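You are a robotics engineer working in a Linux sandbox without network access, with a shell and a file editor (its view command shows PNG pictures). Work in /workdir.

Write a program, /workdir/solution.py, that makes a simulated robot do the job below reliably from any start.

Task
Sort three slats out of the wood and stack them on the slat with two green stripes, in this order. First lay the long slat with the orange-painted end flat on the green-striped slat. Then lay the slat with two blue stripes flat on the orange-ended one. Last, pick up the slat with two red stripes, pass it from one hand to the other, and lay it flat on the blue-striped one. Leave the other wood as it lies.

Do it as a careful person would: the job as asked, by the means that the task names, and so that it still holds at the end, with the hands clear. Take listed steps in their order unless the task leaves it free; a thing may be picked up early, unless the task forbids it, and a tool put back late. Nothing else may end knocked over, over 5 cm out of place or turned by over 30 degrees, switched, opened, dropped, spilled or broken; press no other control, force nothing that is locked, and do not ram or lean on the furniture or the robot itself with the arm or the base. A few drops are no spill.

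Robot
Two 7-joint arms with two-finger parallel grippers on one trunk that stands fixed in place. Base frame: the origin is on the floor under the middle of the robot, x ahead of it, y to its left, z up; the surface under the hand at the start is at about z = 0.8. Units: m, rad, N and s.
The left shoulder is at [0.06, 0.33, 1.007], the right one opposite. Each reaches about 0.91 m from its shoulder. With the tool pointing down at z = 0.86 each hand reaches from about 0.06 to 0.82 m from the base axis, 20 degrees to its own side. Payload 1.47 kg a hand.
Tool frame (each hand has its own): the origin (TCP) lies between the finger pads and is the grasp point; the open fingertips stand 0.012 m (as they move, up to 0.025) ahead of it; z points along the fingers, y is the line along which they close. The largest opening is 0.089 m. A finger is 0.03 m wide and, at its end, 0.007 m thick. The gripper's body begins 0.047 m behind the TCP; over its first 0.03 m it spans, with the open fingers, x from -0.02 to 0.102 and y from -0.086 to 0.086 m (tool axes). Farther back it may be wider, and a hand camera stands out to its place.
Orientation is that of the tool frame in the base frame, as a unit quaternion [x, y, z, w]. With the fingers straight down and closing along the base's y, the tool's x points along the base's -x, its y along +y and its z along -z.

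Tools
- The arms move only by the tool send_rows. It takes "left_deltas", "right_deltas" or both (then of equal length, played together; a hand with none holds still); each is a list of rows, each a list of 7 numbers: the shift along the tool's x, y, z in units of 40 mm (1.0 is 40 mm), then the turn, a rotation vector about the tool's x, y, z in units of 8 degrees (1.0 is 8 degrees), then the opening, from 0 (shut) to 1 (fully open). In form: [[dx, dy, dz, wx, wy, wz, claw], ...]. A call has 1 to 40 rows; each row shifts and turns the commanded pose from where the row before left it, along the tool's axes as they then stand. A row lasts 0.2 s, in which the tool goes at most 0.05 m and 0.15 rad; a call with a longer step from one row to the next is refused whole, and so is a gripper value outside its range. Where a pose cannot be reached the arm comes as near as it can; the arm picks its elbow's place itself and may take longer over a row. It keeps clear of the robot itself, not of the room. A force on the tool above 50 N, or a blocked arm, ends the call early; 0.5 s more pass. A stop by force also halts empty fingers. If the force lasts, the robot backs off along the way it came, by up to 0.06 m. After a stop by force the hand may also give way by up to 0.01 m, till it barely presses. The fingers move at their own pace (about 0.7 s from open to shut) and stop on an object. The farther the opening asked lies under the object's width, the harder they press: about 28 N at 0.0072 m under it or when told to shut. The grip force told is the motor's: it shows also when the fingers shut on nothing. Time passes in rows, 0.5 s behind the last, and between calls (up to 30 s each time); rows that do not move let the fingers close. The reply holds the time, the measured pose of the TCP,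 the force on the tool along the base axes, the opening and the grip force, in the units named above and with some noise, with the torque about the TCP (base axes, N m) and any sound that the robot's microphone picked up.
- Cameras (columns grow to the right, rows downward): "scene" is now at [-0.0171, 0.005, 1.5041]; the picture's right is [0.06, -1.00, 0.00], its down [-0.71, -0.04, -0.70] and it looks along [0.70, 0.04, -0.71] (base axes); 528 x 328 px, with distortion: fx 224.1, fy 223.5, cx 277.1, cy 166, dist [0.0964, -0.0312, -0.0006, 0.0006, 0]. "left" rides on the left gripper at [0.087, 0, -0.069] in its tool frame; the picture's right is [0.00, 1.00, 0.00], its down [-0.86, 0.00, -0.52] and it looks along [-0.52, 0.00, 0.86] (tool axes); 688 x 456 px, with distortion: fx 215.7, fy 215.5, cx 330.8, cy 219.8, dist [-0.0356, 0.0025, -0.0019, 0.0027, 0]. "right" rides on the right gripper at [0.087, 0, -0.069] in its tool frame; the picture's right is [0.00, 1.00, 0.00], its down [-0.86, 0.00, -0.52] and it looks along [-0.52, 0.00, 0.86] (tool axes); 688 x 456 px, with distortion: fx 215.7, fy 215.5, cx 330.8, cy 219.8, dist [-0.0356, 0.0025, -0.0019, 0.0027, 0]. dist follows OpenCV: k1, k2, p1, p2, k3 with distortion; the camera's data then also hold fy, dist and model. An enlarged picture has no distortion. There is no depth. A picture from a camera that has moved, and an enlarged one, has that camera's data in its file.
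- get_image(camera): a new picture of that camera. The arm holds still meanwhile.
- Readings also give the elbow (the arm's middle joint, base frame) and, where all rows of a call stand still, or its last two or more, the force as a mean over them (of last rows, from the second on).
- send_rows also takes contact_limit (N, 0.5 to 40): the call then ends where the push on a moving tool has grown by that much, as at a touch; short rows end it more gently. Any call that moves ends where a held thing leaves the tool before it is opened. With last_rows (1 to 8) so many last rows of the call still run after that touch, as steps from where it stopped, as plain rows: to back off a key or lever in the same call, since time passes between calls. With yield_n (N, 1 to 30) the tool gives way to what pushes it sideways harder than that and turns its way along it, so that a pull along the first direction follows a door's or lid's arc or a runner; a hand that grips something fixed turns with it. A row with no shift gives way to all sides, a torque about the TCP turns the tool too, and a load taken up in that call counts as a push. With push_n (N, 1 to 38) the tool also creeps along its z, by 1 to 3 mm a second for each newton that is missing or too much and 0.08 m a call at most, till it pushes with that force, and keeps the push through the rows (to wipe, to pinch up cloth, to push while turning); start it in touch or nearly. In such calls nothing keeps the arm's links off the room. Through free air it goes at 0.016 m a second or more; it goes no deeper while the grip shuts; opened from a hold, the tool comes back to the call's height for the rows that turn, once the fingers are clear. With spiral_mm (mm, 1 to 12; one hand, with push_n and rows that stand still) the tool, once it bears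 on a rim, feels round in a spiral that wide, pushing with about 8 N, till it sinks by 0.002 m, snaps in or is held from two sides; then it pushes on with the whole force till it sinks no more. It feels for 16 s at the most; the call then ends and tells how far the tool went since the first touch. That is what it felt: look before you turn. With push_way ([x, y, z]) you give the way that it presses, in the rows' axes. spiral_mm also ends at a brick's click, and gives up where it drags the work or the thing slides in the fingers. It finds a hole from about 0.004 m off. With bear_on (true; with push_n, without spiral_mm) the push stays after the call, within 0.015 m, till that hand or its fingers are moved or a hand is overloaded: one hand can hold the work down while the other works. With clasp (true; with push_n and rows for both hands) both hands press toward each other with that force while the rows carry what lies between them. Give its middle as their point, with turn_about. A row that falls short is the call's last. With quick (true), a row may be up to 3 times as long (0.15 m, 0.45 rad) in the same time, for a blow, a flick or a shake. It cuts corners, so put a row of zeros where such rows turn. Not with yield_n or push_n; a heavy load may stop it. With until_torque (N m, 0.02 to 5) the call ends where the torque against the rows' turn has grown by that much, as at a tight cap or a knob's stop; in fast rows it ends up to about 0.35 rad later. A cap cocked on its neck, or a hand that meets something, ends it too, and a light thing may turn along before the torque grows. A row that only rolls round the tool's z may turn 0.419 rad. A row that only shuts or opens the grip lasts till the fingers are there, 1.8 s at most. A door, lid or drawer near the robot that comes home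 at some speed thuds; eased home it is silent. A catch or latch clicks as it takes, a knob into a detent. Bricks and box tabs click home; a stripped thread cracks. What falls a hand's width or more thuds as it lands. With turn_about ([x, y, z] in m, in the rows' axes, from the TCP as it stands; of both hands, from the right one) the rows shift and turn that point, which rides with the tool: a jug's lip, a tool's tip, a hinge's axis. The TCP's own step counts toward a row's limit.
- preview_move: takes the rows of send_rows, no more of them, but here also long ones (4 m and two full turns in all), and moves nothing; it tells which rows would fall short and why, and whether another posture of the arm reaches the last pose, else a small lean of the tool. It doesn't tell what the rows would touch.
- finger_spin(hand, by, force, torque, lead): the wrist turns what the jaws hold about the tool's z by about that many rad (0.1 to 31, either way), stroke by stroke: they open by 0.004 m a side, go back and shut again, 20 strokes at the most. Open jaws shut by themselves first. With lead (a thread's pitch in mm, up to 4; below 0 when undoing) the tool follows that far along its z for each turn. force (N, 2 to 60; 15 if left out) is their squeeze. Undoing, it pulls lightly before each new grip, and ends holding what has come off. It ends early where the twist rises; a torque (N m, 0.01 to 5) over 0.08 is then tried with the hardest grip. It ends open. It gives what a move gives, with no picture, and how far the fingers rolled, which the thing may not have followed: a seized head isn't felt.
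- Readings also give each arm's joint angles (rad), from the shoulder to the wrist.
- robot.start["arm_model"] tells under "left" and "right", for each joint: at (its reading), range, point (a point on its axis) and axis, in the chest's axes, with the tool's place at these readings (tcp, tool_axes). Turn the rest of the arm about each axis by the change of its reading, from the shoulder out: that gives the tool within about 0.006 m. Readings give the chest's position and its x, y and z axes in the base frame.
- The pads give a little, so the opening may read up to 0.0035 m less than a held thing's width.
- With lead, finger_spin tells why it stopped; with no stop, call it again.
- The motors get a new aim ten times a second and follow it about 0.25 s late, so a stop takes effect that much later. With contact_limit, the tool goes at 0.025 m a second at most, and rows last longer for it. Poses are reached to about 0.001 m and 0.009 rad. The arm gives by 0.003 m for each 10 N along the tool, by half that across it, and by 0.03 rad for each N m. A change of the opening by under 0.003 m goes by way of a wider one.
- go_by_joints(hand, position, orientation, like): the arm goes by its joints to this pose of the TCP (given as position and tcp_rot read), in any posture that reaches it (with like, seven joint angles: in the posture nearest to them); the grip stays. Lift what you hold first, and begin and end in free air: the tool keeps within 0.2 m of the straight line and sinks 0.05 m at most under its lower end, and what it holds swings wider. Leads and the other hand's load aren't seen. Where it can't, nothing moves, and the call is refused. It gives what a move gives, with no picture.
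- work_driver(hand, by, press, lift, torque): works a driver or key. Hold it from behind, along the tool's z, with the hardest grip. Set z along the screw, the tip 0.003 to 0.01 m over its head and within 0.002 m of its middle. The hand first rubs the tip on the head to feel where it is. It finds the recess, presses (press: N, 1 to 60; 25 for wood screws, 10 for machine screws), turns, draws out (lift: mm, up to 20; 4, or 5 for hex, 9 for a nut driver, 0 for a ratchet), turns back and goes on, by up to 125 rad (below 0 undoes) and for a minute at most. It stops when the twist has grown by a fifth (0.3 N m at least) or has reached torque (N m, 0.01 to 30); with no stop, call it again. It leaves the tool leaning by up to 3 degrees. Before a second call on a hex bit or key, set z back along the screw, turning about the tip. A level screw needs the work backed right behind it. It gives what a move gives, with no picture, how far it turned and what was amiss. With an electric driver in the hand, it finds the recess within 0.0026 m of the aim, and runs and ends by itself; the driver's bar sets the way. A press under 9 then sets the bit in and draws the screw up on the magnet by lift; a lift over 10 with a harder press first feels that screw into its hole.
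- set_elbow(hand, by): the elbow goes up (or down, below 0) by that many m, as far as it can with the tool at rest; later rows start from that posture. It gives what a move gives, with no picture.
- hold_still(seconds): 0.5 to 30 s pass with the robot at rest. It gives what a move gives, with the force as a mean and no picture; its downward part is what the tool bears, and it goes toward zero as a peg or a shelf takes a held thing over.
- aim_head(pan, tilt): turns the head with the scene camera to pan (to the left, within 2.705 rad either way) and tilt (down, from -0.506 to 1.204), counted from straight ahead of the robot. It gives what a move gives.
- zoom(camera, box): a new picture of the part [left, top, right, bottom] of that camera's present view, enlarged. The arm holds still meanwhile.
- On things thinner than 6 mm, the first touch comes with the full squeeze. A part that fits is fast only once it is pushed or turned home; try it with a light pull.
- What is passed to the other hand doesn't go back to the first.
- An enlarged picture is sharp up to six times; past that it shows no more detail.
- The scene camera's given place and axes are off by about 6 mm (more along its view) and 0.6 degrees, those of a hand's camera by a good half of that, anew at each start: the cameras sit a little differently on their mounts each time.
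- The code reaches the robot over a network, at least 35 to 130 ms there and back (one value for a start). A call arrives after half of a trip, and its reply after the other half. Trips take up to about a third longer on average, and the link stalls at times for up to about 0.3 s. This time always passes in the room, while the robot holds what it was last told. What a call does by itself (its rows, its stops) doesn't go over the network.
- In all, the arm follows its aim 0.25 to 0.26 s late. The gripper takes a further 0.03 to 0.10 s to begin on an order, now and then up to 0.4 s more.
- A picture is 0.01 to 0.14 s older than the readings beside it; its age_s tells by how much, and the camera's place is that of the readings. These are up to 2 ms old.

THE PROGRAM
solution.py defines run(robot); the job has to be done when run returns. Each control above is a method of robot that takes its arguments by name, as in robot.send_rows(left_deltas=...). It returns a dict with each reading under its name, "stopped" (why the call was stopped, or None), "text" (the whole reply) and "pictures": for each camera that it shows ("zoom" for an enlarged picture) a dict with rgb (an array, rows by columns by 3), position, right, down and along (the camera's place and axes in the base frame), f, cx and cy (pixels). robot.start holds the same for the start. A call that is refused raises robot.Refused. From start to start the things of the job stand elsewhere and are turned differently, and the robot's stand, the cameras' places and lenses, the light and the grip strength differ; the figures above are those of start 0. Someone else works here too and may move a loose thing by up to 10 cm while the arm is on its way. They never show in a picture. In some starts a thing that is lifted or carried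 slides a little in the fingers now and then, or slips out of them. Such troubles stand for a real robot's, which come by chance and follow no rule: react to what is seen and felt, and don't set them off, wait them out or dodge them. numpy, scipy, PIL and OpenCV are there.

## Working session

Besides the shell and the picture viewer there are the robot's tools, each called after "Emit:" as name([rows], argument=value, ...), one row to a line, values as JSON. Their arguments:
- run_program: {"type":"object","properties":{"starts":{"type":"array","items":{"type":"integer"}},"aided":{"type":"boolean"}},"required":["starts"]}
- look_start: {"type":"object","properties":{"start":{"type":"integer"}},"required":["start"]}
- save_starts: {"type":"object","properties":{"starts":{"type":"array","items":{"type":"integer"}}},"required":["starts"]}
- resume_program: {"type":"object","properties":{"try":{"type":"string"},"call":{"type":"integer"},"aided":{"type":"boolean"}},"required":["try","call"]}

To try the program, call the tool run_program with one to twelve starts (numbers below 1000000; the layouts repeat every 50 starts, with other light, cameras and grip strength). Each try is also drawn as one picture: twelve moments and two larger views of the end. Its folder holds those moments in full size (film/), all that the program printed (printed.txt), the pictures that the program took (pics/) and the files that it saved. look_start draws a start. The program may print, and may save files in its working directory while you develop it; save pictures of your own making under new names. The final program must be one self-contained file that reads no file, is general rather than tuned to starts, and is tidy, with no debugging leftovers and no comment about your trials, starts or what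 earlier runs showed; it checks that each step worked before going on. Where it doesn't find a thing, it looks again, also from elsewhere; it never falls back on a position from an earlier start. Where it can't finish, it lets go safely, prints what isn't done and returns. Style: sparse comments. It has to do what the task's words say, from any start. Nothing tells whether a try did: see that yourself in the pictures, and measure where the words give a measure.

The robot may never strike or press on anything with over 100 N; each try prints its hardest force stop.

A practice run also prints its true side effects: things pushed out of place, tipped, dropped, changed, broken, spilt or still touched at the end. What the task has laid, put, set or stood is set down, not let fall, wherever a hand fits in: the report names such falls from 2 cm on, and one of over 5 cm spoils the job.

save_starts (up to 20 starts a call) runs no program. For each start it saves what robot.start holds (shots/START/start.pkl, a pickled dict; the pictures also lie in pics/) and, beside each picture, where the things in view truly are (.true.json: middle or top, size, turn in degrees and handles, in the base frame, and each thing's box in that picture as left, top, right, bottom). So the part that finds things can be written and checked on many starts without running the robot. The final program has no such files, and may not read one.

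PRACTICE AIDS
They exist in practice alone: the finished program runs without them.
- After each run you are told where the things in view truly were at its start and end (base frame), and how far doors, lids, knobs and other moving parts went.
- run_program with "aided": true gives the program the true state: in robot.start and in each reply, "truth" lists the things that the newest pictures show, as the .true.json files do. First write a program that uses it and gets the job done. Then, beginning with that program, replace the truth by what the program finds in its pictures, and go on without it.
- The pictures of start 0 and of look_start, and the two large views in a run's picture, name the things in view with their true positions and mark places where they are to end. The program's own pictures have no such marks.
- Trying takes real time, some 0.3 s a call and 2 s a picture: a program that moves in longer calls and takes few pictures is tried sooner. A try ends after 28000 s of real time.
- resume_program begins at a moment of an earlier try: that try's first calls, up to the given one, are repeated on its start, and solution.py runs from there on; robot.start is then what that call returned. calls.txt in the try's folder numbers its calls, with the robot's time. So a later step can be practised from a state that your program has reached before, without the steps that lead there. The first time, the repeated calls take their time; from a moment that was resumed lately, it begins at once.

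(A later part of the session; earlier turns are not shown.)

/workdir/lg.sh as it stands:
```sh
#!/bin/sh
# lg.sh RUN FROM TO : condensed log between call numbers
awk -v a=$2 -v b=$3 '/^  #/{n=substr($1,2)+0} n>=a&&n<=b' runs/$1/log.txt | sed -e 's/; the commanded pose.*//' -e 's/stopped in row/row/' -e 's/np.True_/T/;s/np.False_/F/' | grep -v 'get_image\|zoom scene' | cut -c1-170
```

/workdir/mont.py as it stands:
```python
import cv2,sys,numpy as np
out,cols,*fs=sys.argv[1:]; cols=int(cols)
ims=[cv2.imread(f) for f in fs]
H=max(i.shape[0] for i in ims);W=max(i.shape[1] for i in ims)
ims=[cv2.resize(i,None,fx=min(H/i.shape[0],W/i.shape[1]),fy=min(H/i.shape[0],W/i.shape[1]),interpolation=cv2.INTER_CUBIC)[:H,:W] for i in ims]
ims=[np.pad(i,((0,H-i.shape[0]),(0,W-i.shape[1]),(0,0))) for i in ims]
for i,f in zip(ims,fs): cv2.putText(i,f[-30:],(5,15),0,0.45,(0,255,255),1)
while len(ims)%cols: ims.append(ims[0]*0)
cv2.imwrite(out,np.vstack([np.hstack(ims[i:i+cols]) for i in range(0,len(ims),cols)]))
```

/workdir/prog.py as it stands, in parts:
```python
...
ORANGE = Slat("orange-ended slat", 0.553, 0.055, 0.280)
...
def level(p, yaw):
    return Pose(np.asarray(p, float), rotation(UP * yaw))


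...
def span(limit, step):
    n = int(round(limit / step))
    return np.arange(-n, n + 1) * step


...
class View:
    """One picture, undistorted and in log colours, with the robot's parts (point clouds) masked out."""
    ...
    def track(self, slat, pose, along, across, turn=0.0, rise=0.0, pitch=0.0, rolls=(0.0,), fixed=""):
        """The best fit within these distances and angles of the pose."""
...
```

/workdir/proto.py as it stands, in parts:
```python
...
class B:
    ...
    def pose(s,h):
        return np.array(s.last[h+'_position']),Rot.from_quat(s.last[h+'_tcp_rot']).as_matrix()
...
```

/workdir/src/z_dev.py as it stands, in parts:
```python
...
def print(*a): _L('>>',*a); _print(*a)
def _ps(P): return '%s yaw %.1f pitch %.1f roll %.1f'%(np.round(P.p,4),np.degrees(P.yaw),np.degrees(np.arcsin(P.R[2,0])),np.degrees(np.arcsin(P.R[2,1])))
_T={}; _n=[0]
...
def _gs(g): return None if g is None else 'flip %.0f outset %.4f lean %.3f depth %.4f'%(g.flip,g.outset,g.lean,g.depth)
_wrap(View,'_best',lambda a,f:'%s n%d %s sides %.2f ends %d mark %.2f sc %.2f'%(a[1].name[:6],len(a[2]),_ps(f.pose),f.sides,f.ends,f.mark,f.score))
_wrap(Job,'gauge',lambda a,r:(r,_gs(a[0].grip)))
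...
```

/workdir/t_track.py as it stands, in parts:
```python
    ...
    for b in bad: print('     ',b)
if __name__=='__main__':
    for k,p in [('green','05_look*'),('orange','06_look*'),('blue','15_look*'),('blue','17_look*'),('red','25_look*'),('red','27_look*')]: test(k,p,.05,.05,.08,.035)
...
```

View /tmp/m.png

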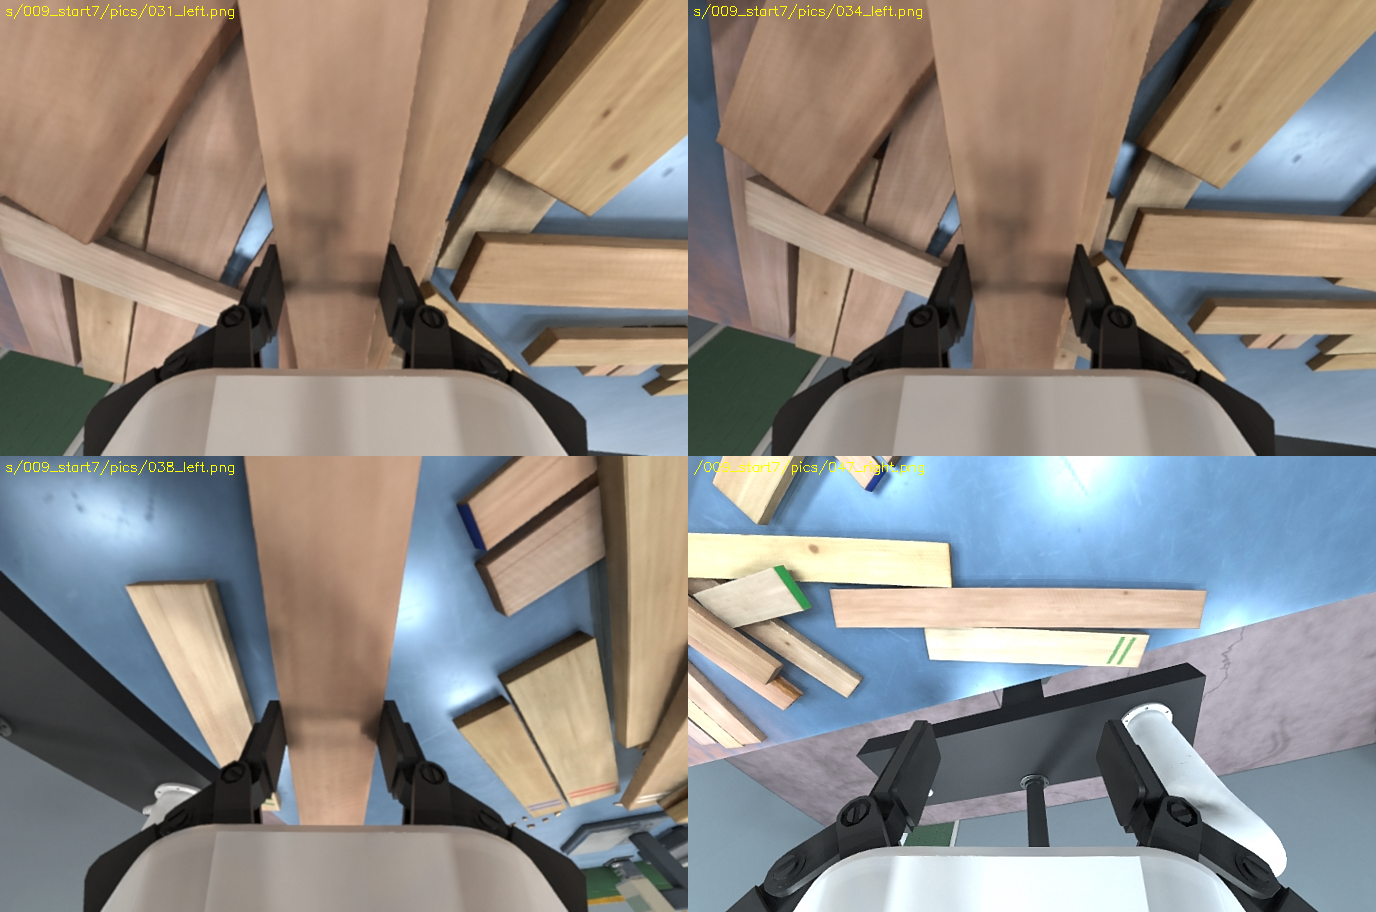

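```bash
cd /workdir && grep -n "red-st" runs/009_start8/log.txt | head -3; awk '/plan_slide/{c++} c>=4' runs/009_start8/log.txt | sed -e 's/; the commanded pose.*//' | cut -c1-170 | tail -75; ls runs/009_start8/pics/*left.png | tail -8
```

```text
5:      T red-st [0.822, -0.291, 0.807] -67.0 0 [0.8, 0.815]
17:_best red-st n695 [ 0.8122 -0.2877  0.8285] yaw -66.2 pitch 0.2 roll -0.3 sides 1.00 ends 2 mark 0.99 sc 2.07
158:_best red-st n99 [ 0.8221 -0.291   0.8149] yaw -66.8 pitch 0.2 roll 0.3 sides 0.85 ends 2 mark 1.00 sc 1.97
  #101 get_image right
_best red-st n9 [ 0.7629 -0.285   0.8548] yaw -65.9 pitch -0.1 roll -0.3 sides 1.00 ends 0 mark 0.00 sc 0.87
gauge (np.True_, 'flip 3 outset 0.0006 lean 0.003 depth 0.0136')
  #102 right 177.4 9 [0.5572, -0.1938, 0.859] F [-0.2, -0.3, -2.2] op 0.0729 q [0.6, 0.3, -0.3, 2.0, 0.1, 0.9, 1.5]  
      T red-st [0.557, -0.193, 0.847] -78.0 0 [0.839, 0.855]
  #103 zoom scene
_best blue-s n3 [ 0.4136 -0.0991  0.845 ] yaw -77.4 pitch 0.0 roll 0.0 sides 1.00 ends 2 mark 1.00 sc 2.03
check_base [ 0.4136 -0.099   0.845 ] yaw -78.0 pitch 0.0 roll 0.0
  #104 left 182.3 20 [0.5272, -0.0535, 0.9282] F [0.5, 0.2, 0.7] op 0.0889 q [0.2, 0.4, 0.5, 1.7, -0.1, 0.9, 2.5]  
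  #105 get_image right
_best red-st n9 [ 0.5593 -0.2     0.855 ] yaw -77.8 pitch -0.0 roll -0.2 sides 0.92 ends 0 mark 0.00 sc 0.83
gauge (np.True_, 'flip 3 outset 0.0006 lean 0.003 depth 0.0135')
  #106 left 184.4 3 [0.5336, -0.0823, 0.8953] F [-0.1, -0.7, 0.4] op 0.0889 q [0.3, 0.5, 0.4, 1.6, -0.1, 0.9, 2.5]  
  #107 left 186.8 9 [0.5345, -0.0833, 0.8502] F [0.0, -1.0, -1.3] op 0.0889 q [0.3, 0.6, 0.4, 1.7, -0.1, 0.8, 2.5]  
  #108 left 188.2 1 [0.5342, -0.0833, 0.8501] F [-0.7, 0.7, 1.5] op 0.0726 q [0.3, 0.6, 0.4, 1.7, -0.1, 0.8, 2.5]  
  #109 get_image left
_best red-st n55 [ 0.5568 -0.1937  0.8571] yaw -78.6 pitch 2.6 roll -0.3 sides 0.55 ends 1 mark 0.00 sc 0.90
gauge (np.False_, 'flip 0 outset 0.1094 lean -0.194 depth 0.0222')
  #110 left 190.6 1 [0.5347, -0.0834, 0.8504] F [-0.7, -0.9, -0.2] op 0.0889 q [0.3, 0.6, 0.4, 1.7, -0.1, 0.8, 2.5]  
  #111 left 191.9 4 [0.5289, -0.0637, 0.9075] F [0.0, 0.0, -0.9] op 0.0889 q [0.3, 0.5, 0.4, 1.7, -0.1, 0.9, 2.5]  
  #112 get_image right
_best red-st n9 [ 0.5572 -0.1901  0.8548] yaw -78.0 pitch -0.0 roll -0.2 sides 1.00 ends 0 mark 0.00 sc 0.85
gauge (np.True_, 'flip 3 outset 0.0006 lean 0.003 depth 0.0133')
  #113 left 194.5 5 [0.5292, -0.0539, 0.9302] F [-0.4, -0.3, 2.0] op 0.0889 q [0.3, 0.4, 0.4, 1.7, -0.0, 0.9, 2.5]  
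  #114 get_image right
_best red-st n9 [ 0.5572 -0.1901  0.8548] yaw -78.0 pitch -0.0 roll -0.2 sides 0.92 ends 0 mark 0.00 sc 0.83
gauge (np.True_, 'flip 3 outset 0.0006 lean 0.003 depth 0.0133')
  #115 left 196.6 3 [0.5323, -0.0715, 0.8937] F [0.0, -0.1, 0.7] op 0.0889 q [0.3, 0.5, 0.4, 1.7, -0.1, 0.8, 2.5]  
  #116 left 198.9 9 [0.53, -0.0708, 0.8498] F [0.3, -0.2, -0.4] op 0.0889 q [0.3, 0.6, 0.4, 1.7, -0.1, 0.8, 2.5]  
  #117 left 200.4 1 [0.5303, -0.0706, 0.8499] F [0.1, 1.5, 1.3] op 0.0725 q [0.3, 0.6, 0.4, 1.7, -0.1, 0.7, 2.5]  
  #118 get_image left
_best red-st n55 [ 0.5561 -0.1935  0.8576] yaw -77.4 pitch 3.7 roll 0.0 sides 0.40 ends 1 mark 0.00 sc 0.80
gauge (np.False_, 'flip 0 outset 0.1224 lean -0.195 depth 0.0208')
  #119 left 202.5 1 [0.5303, -0.0706, 0.8496] F [-0.4, 0.2, -0.6] op 0.0887 q [0.3, 0.6, 0.4, 1.7, -0.1, 0.8, 2.5]  
  #120 left 204.0 4 [0.5243, -0.0516, 0.906] F [0.1, 0.1, -0.7] op 0.0887 q [0.3, 0.4, 0.4, 1.8, -0.1, 0.9, 2.5]  
  #121 get_image right
_best red-st n9 [ 0.5566 -0.19    0.8547] yaw -78.3 pitch 0.1 roll 0.2 sides 1.00 ends 0 mark 0.00 sc 0.86
gauge (np.True_, 'flip 3 outset 0.0006 lean 0.003 depth 0.0135')
  #122 left 206.3 5 [0.5287, -0.0529, 0.9301] F [0.2, 0.0, 1.6] op 0.0887 q [0.3, 0.4, 0.4, 1.7, -0.0, 0.9, 2.5]  
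  #123 get_image right
_best red-st n9 [ 0.5567 -0.1901  0.8547] yaw -78.3 pitch 0.1 roll 0.2 sides 0.92 ends 0 mark 0.00 sc 0.83
gauge (np.True_, 'flip 3 outset 0.0006 lean 0.003 depth 0.0134')
  #124 left 208.3 3 [0.5295, -0.06, 0.8938] F [0.8, -0.1, 0.4] op 0.0887 q [0.3, 0.5, 0.4, 1.7, -0.1, 0.8, 2.5]  
  #125 left 210.7 9 [0.5293, -0.0582, 0.8496] F [1.0, 0.6, -0.5] op 0.0887 q [0.3, 0.5, 0.4, 1.8, -0.1, 0.7, 2.5]  
  #126 left 212.2 1 [0.5293, -0.0582, 0.8495] F [0.9, 0.2, 0.9] op 0.0724 q [0.3, 0.5, 0.4, 1.8, -0.1, 0.7, 2.5]  
  #127 get_image left
_best red-st n55 [ 0.5644 -0.2328  0.8556] yaw -78.4 pitch 0.5 roll 0.3 sides 1.00 ends 0 mark 0.00 sc 0.82
gauge (np.True_, 'flip 0 outset 0.1348 lean -0.190 depth 0.0217')
  #128 right 214.2 1 [0.5575, -0.194, 0.8589] F [0.3, -0.1, 0.3] op 0.0887 q [0.6, 0.3, -0.3, 2.0, 0.1, 0.8, 1.6]  
      T red-st [0.557, -0.193, 0.844] -78.0 0 [0.835, 0.853]
>> The red-striped slat has passed from the right hand to the left.
  #129 right 216.0 6 [0.5708, -0.2514, 0.9395] F [-0.3, 0.5, 0.5] op 0.0887 q [0.5, 0.2, -0.4, 1.9, 0.1, 1.1, 1.5]  
  #130 right 219.5 14 [0.2975, -0.6026, 1.0774] F [-0.8, -0.1, -1.3] op 0.0887 q [0.1, -0.6, -0.7, 2.1, -0.4, 1.5, 1.2]  
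  #131 set_elbow 221.0 [0.2979, -0.6019, 1.0773] q [-0.6, -0.4, -0.2, 2.1, -0.1, 1.4, 0.9] swivel 0.10 
  #132 get_image left
_best red-st n55 [ 0.5555 -0.1933  0.8569] yaw -78.9 pitch 3.9 roll 0.0 sides 0.33 ends 1 mark 0.00 sc 0.84
gauge (np.False_, 'flip 0 outset 0.1348 lean -0.190 depth 0.0217')
  #133 left 223.9 7 [0.3854, 0.0358, 0.879] F [0.2, 0.4, -1.5] op 0.0724 q [0.2, -0.1, 0.5, 2.4, 0.3, 0.6, 2.3]  
      T red-st [0.414, -0.099, 0.876] -78.0 0 [0.868, 0.883]
  #134 get_image left
_best red-st n55 [ 0.4136 -0.0993  0.8864] yaw -77.9 pitch 3.1 roll -0.0 sides 0.67 ends 0 mark 0.00 sc 0.87
gauge (np.True_, 'flip 0 outset 0.1348 lean -0.144 depth 0.0175')
  #135 left 225.8 1 [0.3853, 0.0352, 0.8724] F [0.3, 0.7, -3.2] op 0.0724 q [0.2, -0.0, 0.5, 2.4, 0.2, 0.7, 2.3]  
      T red-st [0.414, -0.099, 0.862] -78.0 3 [0.845, 0.879]
  #136 left 228.6 14 [0.3847, 0.0353, 0.8561] F [0.2, 0.0, -1.3] op 0.0724 q [0.2, -0.0, 0.5, 2.4, 0.2, 0.6, 2.3] stopped in row 11 (left hand): touch
      T red-st [0.414, -0.099, 0.853] -78.0 0 [0.845, 0.86]
  #137 left 229.5 1 [0.3848, 0.035, 0.8562] F [0.1, 0.7, -0.9] op 0.0887 q [0.2, -0.0, 0.5, 2.4, 0.2, 0.6, 2.4]  
  #138 left 231.1 5 [0.3841, 0.034, 0.9258] F [0.2, 0.1, -0.8] op 0.0887 q [0.2, -0.2, 0.5, 2.3, 0.2, 0.8, 2.3]  
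set_down [ 0.4137 -0.099   0.8584] yaw -77.8 pitch 0.9 roll -0.1
  #139 left 234.7 15 [0.3953, -0.103, 1.051] F [0.3, 1.1, -0.6] op 0.0887 q [0.4, 0.3, 0.6, 1.5, -0.2, 1.4, 1.2]  
  #140 get_image left
_best red-st n99 [ 0.4114 -0.1001  0.8587] yaw -77.9 pitch 0.3 roll -0.5 sides 1.00 ends 2 mark 1.00 sc 2.00
>> The red-striped slat lies on the blue-striped slat.
verify [ 0.4139 -0.0995  0.86  ] yaw -77.8 pitch 0.0 roll 0.0
  #141 left 240.2 19 [0.3015, 0.6008, 1.0736] F [0.7, -0.3, 0.3] op 0.0887 q [-0.4, -0.4, -0.3, 2.1, -0.1, 1.4, 0.9]  
runs/009_start8/pics/040_left.png
runs/009_start8/pics/048_left.png
runs/009_start8/pics/133_left.png
runs/009_start8/pics/143_left.png
runs/009_start8/pics/153_left.png
runs/009_start8/pics/159_left.png
runs/009_start8/pics/161_left.png
runs/009_start8/pics/168_left.png
```

```bash
cd /workdir && python3 mont.py /tmp/m.png 2 runs/009_start8/pics/133_left.png runs/009_start8/pics/153_left.png runs/009_start8/pics/159_left.png runs/009_start8/pics/161_left.png
```

```text
(no output)
```

View /tmp/m.png

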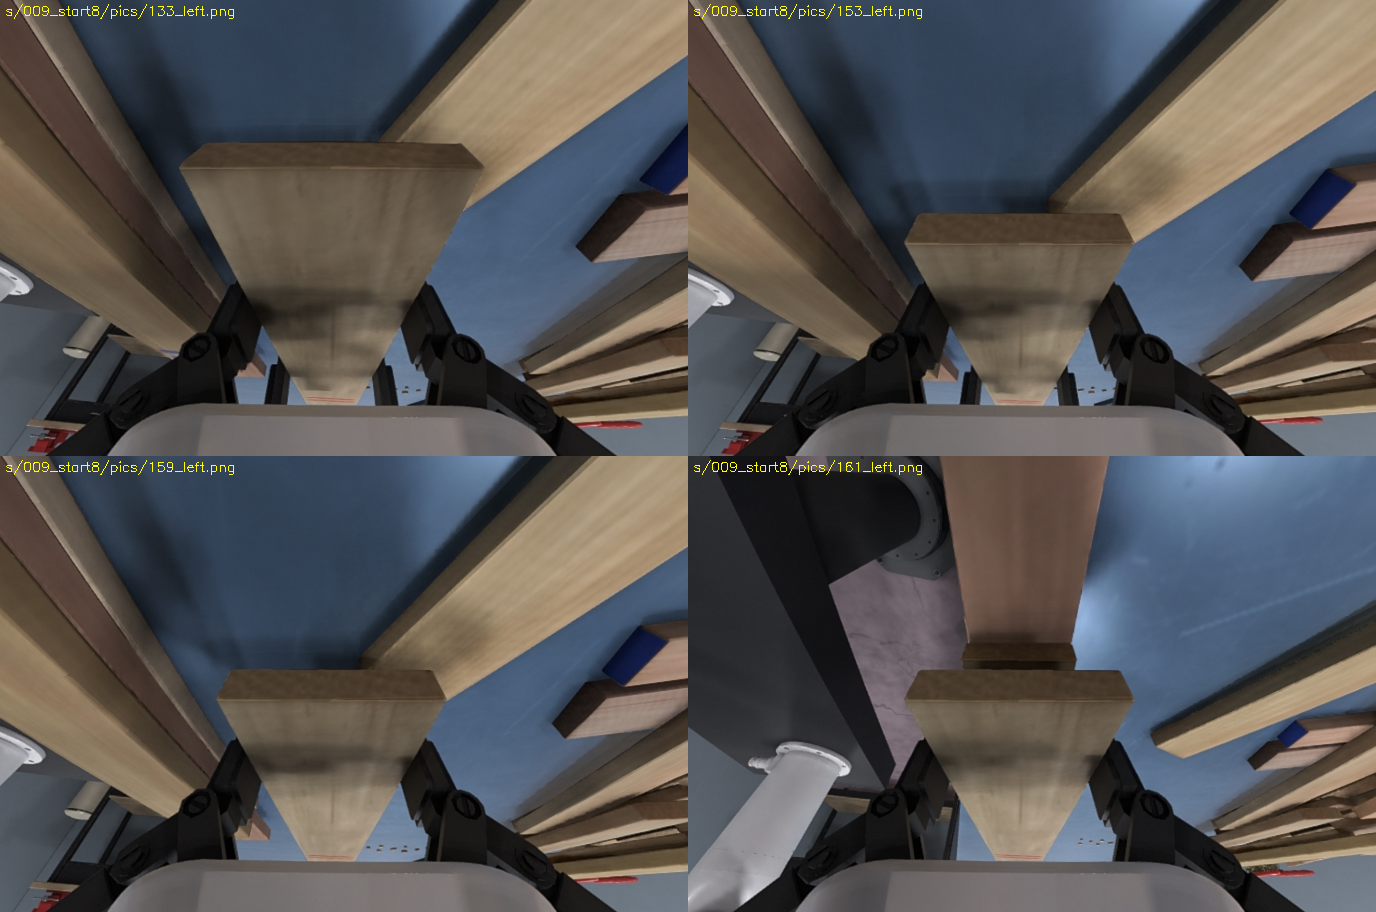

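```bash
cd /workdir && cat > t_roll.py <<'EOF'
import json,sys,numpy as np,time
from PIL import Image
import prog
from prog import *
def load(path):
    p=json.load(open(path+'.json')); p['rgb']=np.array(Image.open(path+'.png').convert('RGB')); return p
def ps(P): return '%s yaw %.1f pitch %.1f roll %.1f'%(np.round(P.p,4),np.degrees(P.yaw),np.degrees(np.arcsin(P.R[2,0])),np.degrees(np.arcsin(P.R[2,1])))
def fs(f): return '%s sides %.2f ends %d mark %.2f sc %.2f'%(ps(f.pose),f.sides,f.ends,f.mark,f.score)
if __name__=='__main__':
    for name in ('047_right','044_zoom'):
        v=View(load('runs/009_start7/pics/'+name))
        g=level([0.4325,-0.1104,0.8227],np.radians(-106.6))
        for r in span(0.6,0.1):
            t=time.time()
            f=v.track(ORANGE,g,0.05,0.05,turn=0.03,rise=0.035,rolls=(r,))
            print(name,'%.2f'%r,fs(f),'raw %.2f'%(f.score+0.5*f.pose.tilt),'%.1fs'%(time.time()-t))
EOF
python3 t_roll.py
```

```text
047_right -0.60 [ 0.4479 -0.0987  0.8369] yaw -106.8 pitch 0.3 roll -33.7 sides 0.95 ends 2 mark 0.00 sc 0.99 raw 1.29 1.0s
047_right -0.50 [ 0.4402 -0.1167  0.8292] yaw -106.8 pitch 0.2 roll -28.4 sides 0.95 ends 1 mark 0.00 sc 1.01 raw 1.26 1.1s
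047_right -0.40 [ 0.4403 -0.1089  0.8211] yaw -106.8 pitch 0.3 roll -22.6 sides 1.00 ends 2 mark 0.00 sc 1.42 raw 1.62 1.0s
047_right -0.30 [ 0.4397 -0.1085  0.8192] yaw -106.8 pitch 0.3 roll -17.1 sides 1.00 ends 2 mark 0.00 sc 1.55 raw 1.70 0.6s
047_right -0.20 [ 0.4392 -0.1097  0.8192] yaw -106.9 pitch 0.0 roll -11.7 sides 0.95 ends 2 mark 0.00 sc 1.57 raw 1.67 0.9s
047_right -0.10 [ 0.4394 -0.11    0.8215] yaw -106.9 pitch -0.0 roll -5.8 sides 0.95 ends 2 mark 0.00 sc 1.52 raw 1.57 0.9s
047_right 0.00 [ 0.4437 -0.1008  0.8285] yaw -106.9 pitch -0.2 roll -0.1 sides 0.95 ends 2 mark 0.00 sc 1.36 raw 1.36 0.7s
047_right 0.10 [ 0.4437 -0.1038  0.8326] yaw -106.8 pitch 0.1 roll 4.6 sides 1.00 ends 2 mark 0.00 sc 1.30 raw 1.34 0.6s
047_right 0.20 [ 0.4503 -0.0936  0.8474] yaw -106.9 pitch -0.1 roll 10.9 sides 0.89 ends 2 mark 0.00 sc 1.15 raw 1.25 0.7s
047_right 0.30 [ 0.4578 -0.0814  0.8636] yaw -106.9 pitch -0.1 roll 16.8 sides 0.89 ends 2 mark 0.00 sc 0.85 raw 1.00 0.9s
047_right 0.40 [ 0.4433 -0.1069  0.8108] yaw -106.7 pitch 1.2 roll 23.8 sides 0.21 ends 2 mark 0.00 sc 0.59 raw 0.80 0.8s
047_right 0.50 [ 0.4423 -0.1165  0.8164] yaw -106.9 pitch -0.1 roll 27.8 sides 0.26 ends 2 mark 0.00 sc 0.54 raw 0.78 0.7s
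047_right 0.60 [ 0.4437 -0.1142  0.806 ] yaw -107.1 pitch -1.6 roll 34.9 sides 0.21 ends 2 mark 0.00 sc 0.48 raw 0.79 0.6s
044_zoom -0.60 [ 0.4254 -0.0919  0.8321] yaw -108.3 pitch 2.4 roll -33.3 sides 0.32 ends 2 mark 0.00 sc 0.74 raw 1.04 0.6s
044_zoom -0.50 [ 0.4308 -0.0986  0.825 ] yaw -107.1 pitch 0.7 roll -28.4 sides 0.37 ends 2 mark 0.00 sc 0.84 raw 1.08 0.8s
044_zoom -0.40 [ 0.4332 -0.0999  0.8244] yaw -106.8 pitch 0.2 roll -23.6 sides 0.53 ends 2 mark 0.00 sc 0.97 raw 1.18 0.6s
044_zoom -0.30 [ 0.4372 -0.1009  0.8238] yaw -106.9 pitch 0.3 roll -16.0 sides 1.00 ends 2 mark 0.00 sc 1.56 raw 1.70 0.5s
044_zoom -0.20 [ 0.4375 -0.1019  0.8229] yaw -106.6 pitch -0.1 roll -15.1 sides 1.00 ends 2 mark 0.00 sc 1.55 raw 1.68 0.6s
044_zoom -0.10 [ 0.4278 -0.0967  0.8295] yaw -107.3 pitch 0.9 roll -2.0 sides 0.95 ends 2 mark 0.00 sc 1.34 raw 1.36 0.8s
044_zoom 0.00 [ 0.4316 -0.101   0.8221] yaw -106.6 pitch -0.1 roll 0.1 sides 0.89 ends 2 mark 0.00 sc 1.31 raw 1.31 0.7s
044_zoom 0.10 [ 0.4339 -0.1035  0.8174] yaw -105.7 pitch -1.3 roll 2.9 sides 0.89 ends 2 mark 0.00 sc 1.19 raw 1.22 0.6s
044_zoom 0.20 [ 0.477  -0.0833  0.7655] yaw -106.4 pitch -0.4 roll 9.6 sides 0.95 ends 1 mark 0.00 sc 0.91 raw 1.00 0.6s
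044_zoom 0.30 [ 0.47   -0.146   0.7479] yaw -105.1 pitch -1.9 roll 15.9 sides 0.79 ends 1 mark 0.00 sc 0.77 raw 0.91 0.8s
044_zoom 0.40 [ 0.4716 -0.0801  0.7725] yaw -108.8 pitch 1.5 roll 22.7 sides 0.68 ends 1 mark 0.00 sc 0.54 raw 0.74 0.9s
044_zoom 0.50 [ 0.4756 -0.0783  0.768 ] yaw -108.9 pitch 1.8 roll 28.5 sides 0.68 ends 1 mark 0.00 sc 0.49 raw 0.74 0.6s
044_zoom 0.60 [ 0.47   -0.0816  0.7743] yaw -108.6 pitch 0.9 roll 34.4 sides 0.53 ends 1 mark 0.00 sc 0.34 raw 0.64 0.6s
```

```bash
cd /workdir && ./lg.sh 009_start2 24 31; echo; ./lg.sh 009_start2 44 75 | grep -v "^_best"; echo; ./lg.sh 009_start2 113 123| grep -v "^_best"; echo;  ./lg.sh 009_start2 166 177| grep -v "^_best"
```

```text
  #24 left 49.1 1 [0.7546, 0.3427, 0.8682] F [-0.2, 0.4, 1.3] op 0.0554 q [-0.2, 1.0, 0.4, 0.9, -0.3, 1.3, 0.5]  
_best orange n7 [0.7458 0.3397 0.8573] yaw -155.3 pitch 0.0 roll 0.4 sides 1.00 ends 0 mark 0.00 sc 0.83
align_camera [ 1.61146578e-05  1.06279983e-03 -3.52844758e-03]
grasp ('held', 'flip 0 outset -0.0003 lean 0.005 depth 0.0144')
  #26 left 51.3 4 [0.7546, 0.3438, 0.9068] F [0.5, 0.1, -2.5] op 0.0554 q [-0.2, 1.0, 0.4, 0.8, -0.3, 1.4, 0.5]  
      T orange [0.757, 0.345, 0.891] 25.0 1 [0.883, 0.9]
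_best orange n9 [0.7579 0.3451 0.8983] yaw -155.2 pitch 0.1 roll 0.4 sides 1.00 ends 0 mark 0.00 sc 0.79
gauge (T, 'flip 0 outset -0.0003 lean 0.005 depth 0.0133')
  #28 left 55.9 16 [0.599, -0.0179, 0.9111] F [-1.1, -2.4, -1.0] op 0.0 q [0.3, 0.7, 0.3, 1.3, -0.2, 1.2, 2.0] row 16 (left hand): the held thing left the tool; the comma
      T orange [0.608, 0.005, 0.842] 74.0 12 [0.802, 0.882]
  #29 hold_still 
>> Trying again: the orange-ended slat slipped out of the left hand.
  #30 left 62.3 21 [0.3021, 0.599, 1.076] F [0.4, -0.2, 0.3] op 0.089 q [-0.3, -0.4, -0.4, 2.1, -0.2, 1.4, 1.0]  
_best orange n291 [0.5603 0.0321 0.9056] yaw -108.8 pitch -2.0 roll 2.8 sides 0.95 ends 1 mark 0.00 sc 1.38

  #46 right 74.3 14 [0.4186, -0.0992, 1.1115] F [-0.6, 0.5, -0.2] op 0.0889 q [0.1, -0.2, 0.4, 1.8, 0.1, 1.5, 2.1]  
  #48 right 77.7 13 [0.4186, -0.0984, 1.113] F [0.0, -0.8, -0.7] op 0.0889 q [0.2, -0.2, 0.3, 1.8, 0.1, 1.5, 0.5]  
  #50 right 81.2 14 [0.2992, -0.6003, 1.0726] F [0.3, 0.4, 0.6] op 0.0889 q [-0.4, -0.4, -0.3, 2.1, -0.1, 1.4, 0.9]  
  #51 left 84.3 12 [0.6491, 0.3994, 1.1172] F [-0.1, -0.5, 0.9] op 0.089 q [-0.1, 0.5, -0.1, 0.9, 0.0, 1.7, 1.4]  
  #53 aim_head 
  #55 left 91.7 15 [0.5785, 0.0214, 1.1149] F [-0.5, -0.1, -0.2] op 0.089 q [0.3, 0.4, 0.3, 1.1, -0.1, 1.5, 0.3]  
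choose_grip flip 0 outset 0.0000 lean 0.000 depth 0.0135
  #57 left 96.8 14 [0.6123, 0.0131, 0.9295] F [0.2, 0.7, -0.2] op 0.089 q [0.2, 0.7, 0.5, 1.3, -0.4, 1.3, -1.1]  
confirm True
  #59 left 99.6 5 [0.6114, 0.0152, 0.8941] F [0.0, -0.5, 0.5] op 0.0 q [0.2, 0.7, 0.5, 1.3, -0.4, 1.2, -1.1]  
  #60 left 100.6 2 [0.6119, 0.0148, 0.884] F [-0.2, 0.1, 0.3] op 0.0 q [0.2, 0.7, 0.5, 1.3, -0.4, 1.2, -1.1]  
  #61 left 102.5 12 [0.6115, 0.0152, 0.8769] F [0.1, -0.2, 1.1] op 0.0 q [0.2, 0.7, 0.5, 1.4, -0.4, 1.2, -1.1] row 7 (left hand): touch
      T orange [0.608, 0.005, 0.842] 74.0 10 [0.802, 0.883]
  #62 left 103.5 2 [0.6108, 0.0157, 0.8863] F [0.4, 0.3, -0.2] op 0.0 q [0.2, 0.7, 0.5, 1.4, -0.4, 1.2, -1.1]  
      T orange [0.608, 0.005, 0.842] 74.0 12 [0.802, 0.882]
  #63 left 104.8 1 [0.6108, 0.0158, 0.8863] F [0.1, -1.0, -0.8] op 0.0884 q [0.2, 0.7, 0.5, 1.4, -0.4, 1.2, -1.1]  
confirm False
grasp ('moved', None)
  #65 left 109.5 16 [0.5893, 0.0289, 1.0998] F [0.2, -0.6, 0.4] op 0.0884 q [0.3, 0.4, 0.3, 1.1, -0.1, 1.5, 0.3]  
  #67 left 126.4 4 [0.4939, 0.0433, 1.1087] F [-0.3, 0.5, -0.1] op 0.0884 q [0.3, 0.2, 0.3, 1.4, -0.1, 1.5, 0.4]  
choose_grip flip 3 outset 0.0000 lean 0.000 depth 0.0135
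  #69 left 131.7 13 [0.6077, -0.0001, 0.9317] F [0.1, -0.8, -0.4] op 0.0884 q [0.5, 0.7, 0.1, 1.2, -0.1, 1.3, 1.9]  
confirm True
  #71 left 134.1 5 [0.6056, 0.0022, 0.8972] F [0.3, 0.0, 0.3] op 0.0 q [0.5, 0.7, 0.1, 1.3, -0.1, 1.2, 1.9]  
  #72 left 135.1 2 [0.6057, 0.0031, 0.8833] F [0.5, 0.2, 0.0] op 0.0 q [0.5, 0.7, 0.0, 1.3, -0.1, 1.2, 1.9]  
  #73 left 137.1 12 [0.6074, 0.0043, 0.8747] F [-0.6, -0.5, 1.5] op 0.0 q [0.5, 0.7, 0.0, 1.3, -0.1, 1.1, 1.9] row 8 (left hand): touch
      T orange [0.608, 0.005, 0.842] 75.0 10 [0.801, 0.883]
  #74 left 138.1 2 [0.6054, 0.0023, 0.8823] F [0.2, 0.7, -0.1] op 0.0 q [0.5, 0.7, 0.1, 1.3, -0.1, 1.2, 1.9]  
      T orange [0.608, 0.005, 0.842] 74.0 12 [0.802, 0.882]
  #75 left 139.4 1 [0.6051, 0.0021, 0.8834] F [0.3, 0.2, 0.6] op 0.0888 q [0.5, 0.7, 0.1, 1.3, -0.1, 1.2, 1.9]  

confirm True
  #114 right 200.2 1 [0.7141, -0.4258, 0.843] F [0.2, -0.2, -0.5] op 0.0889 q [0.0, 0.8, -0.3, 1.3, 0.2, 1.1, 0.9]  
  #115 right 201.8 5 [0.7147, -0.4255, 0.8208] F [-0.6, 0.4, 0.7] op 0.0889 q [0.0, 0.8, -0.2, 1.3, 0.2, 1.1, 0.9]  
  #116 right 202.7 2 [0.7145, -0.4268, 0.8239] F [-0.2, -0.6, 0.7] op 0.0889 q [0.0, 0.8, -0.2, 1.3, 0.2, 1.1, 0.9]  
  #117 right 204.4 1 [0.7147, -0.4275, 0.823] F [-1.3, -0.3, 0.6] op 0.0567 q [0.0, 0.8, -0.2, 1.3, 0.2, 1.1, 0.9]  
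      T blue-s [0.715, -0.427, 0.807] -67.0 0 [0.8, 0.815]
align_camera [-1.82075764e-05  1.87988280e-03 -2.98096952e-03]
grasp ('held', 'flip 3 outset 0.0016 lean -0.006 depth 0.0136')
  #119 right 206.4 4 [0.7135, -0.4266, 0.863] F [-0.2, -0.4, -2.3] op 0.0567 q [0.0, 0.8, -0.3, 1.2, 0.2, 1.2, 0.9]  
      T blue-s [0.713, -0.426, 0.848] -67.0 0 [0.84, 0.855]
gauge (T, 'flip 3 outset 0.0016 lean -0.006 depth 0.0132')
  #121 right 209.9 9 [0.5589, -0.2757, 0.8617] F [0.4, 0.3, 0.6] op 0.0 q [0.4, 0.2, -0.3, 2.1, 0.1, 0.8, 1.8] row 9 (right hand): the held thing left the tool; the comma
      T blue-s [0.622, -0.338, 0.807] -85.0 0 [0.8, 0.815]
  #122 hold_still 
>> Trying again: the blue-striped slat slipped out of the right hand.
  #123 right 215.0 15 [0.2963, -0.5981, 1.0769] F [-0.4, -0.4, -0.4] op 0.0888 q [0.1, -0.6, -0.7, 2.1, -0.4, 1.5, 1.2]  

  #166 right 280.8 5 [0.7602, -0.3864, 0.8623] F [-0.1, 0.6, -1.0] op 0.0 q [0.0, 1.0, -0.2, 0.8, 0.2, 1.3, 1.0]  
  #167 right 281.8 2 [0.76, -0.3872, 0.8488] F [0.6, -1.1, 0.5] op 0.0 q [0.0, 1.0, -0.2, 0.8, 0.2, 1.3, 1.0]  
  #168 right 283.7 11 [0.7608, -0.3904, 0.8392] F [0.3, 0.4, 1.1] op 0.0 q [0.0, 1.0, -0.2, 0.8, 0.2, 1.3, 1.0] row 7 (right hand): touch
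  #169 right 284.6 2 [0.7607, -0.3869, 0.8495] F [-0.4, -0.8, -0.7] op 0.0 q [0.0, 1.0, -0.2, 0.8, 0.2, 1.3, 1.0]  
  #170 right 286.0 1 [0.7607, -0.3869, 0.8493] F [-0.3, 0.2, -0.1] op 0.0888 q [0.0, 1.0, -0.2, 0.8, 0.2, 1.3, 1.0]  
confirm True
  #172 right 287.5 1 [0.7601, -0.3878, 0.8415] F [-0.3, 0.3, -0.3] op 0.0888 q [0.0, 1.0, -0.2, 0.9, 0.2, 1.3, 1.0]  
  #173 right 289.3 6 [0.7616, -0.3866, 0.8183] F [0.0, -0.1, 1.2] op 0.0888 q [0.0, 1.0, -0.2, 0.9, 0.2, 1.2, 1.0]  
  #174 right 290.9 1 [0.7613, -0.3868, 0.8183] F [0.5, -0.9, -0.9] op 0.0727 q [0.0, 1.0, -0.2, 0.9, 0.2, 1.2, 1.0]  
align_camera [-1.82075764e-05  1.87988280e-03 -2.98096952e-03]
grasp ('held', 'flip 3 outset -0.0007 lean -0.002 depth 0.0143')
  #175 right 292.3 4 [0.76, -0.3867, 0.8593] F [-0.5, -0.6, 0.1] op 0.0622 q [0.0, 1.0, -0.2, 0.8, 0.2, 1.3, 1.0]  
      T red-st [0.76, -0.387, 0.807] -65.0 0 [0.8, 0.815]
>> Trying again: the red-striped slat slipped out of the right hand.
  #176 right 296.3 17 [0.3005, -0.6002, 1.0737] F [0.1, -0.9, 0.6] op 0.0887 q [-0.2, -0.5, -0.5, 2.1, -0.2, 1.4, 1.0]  
```

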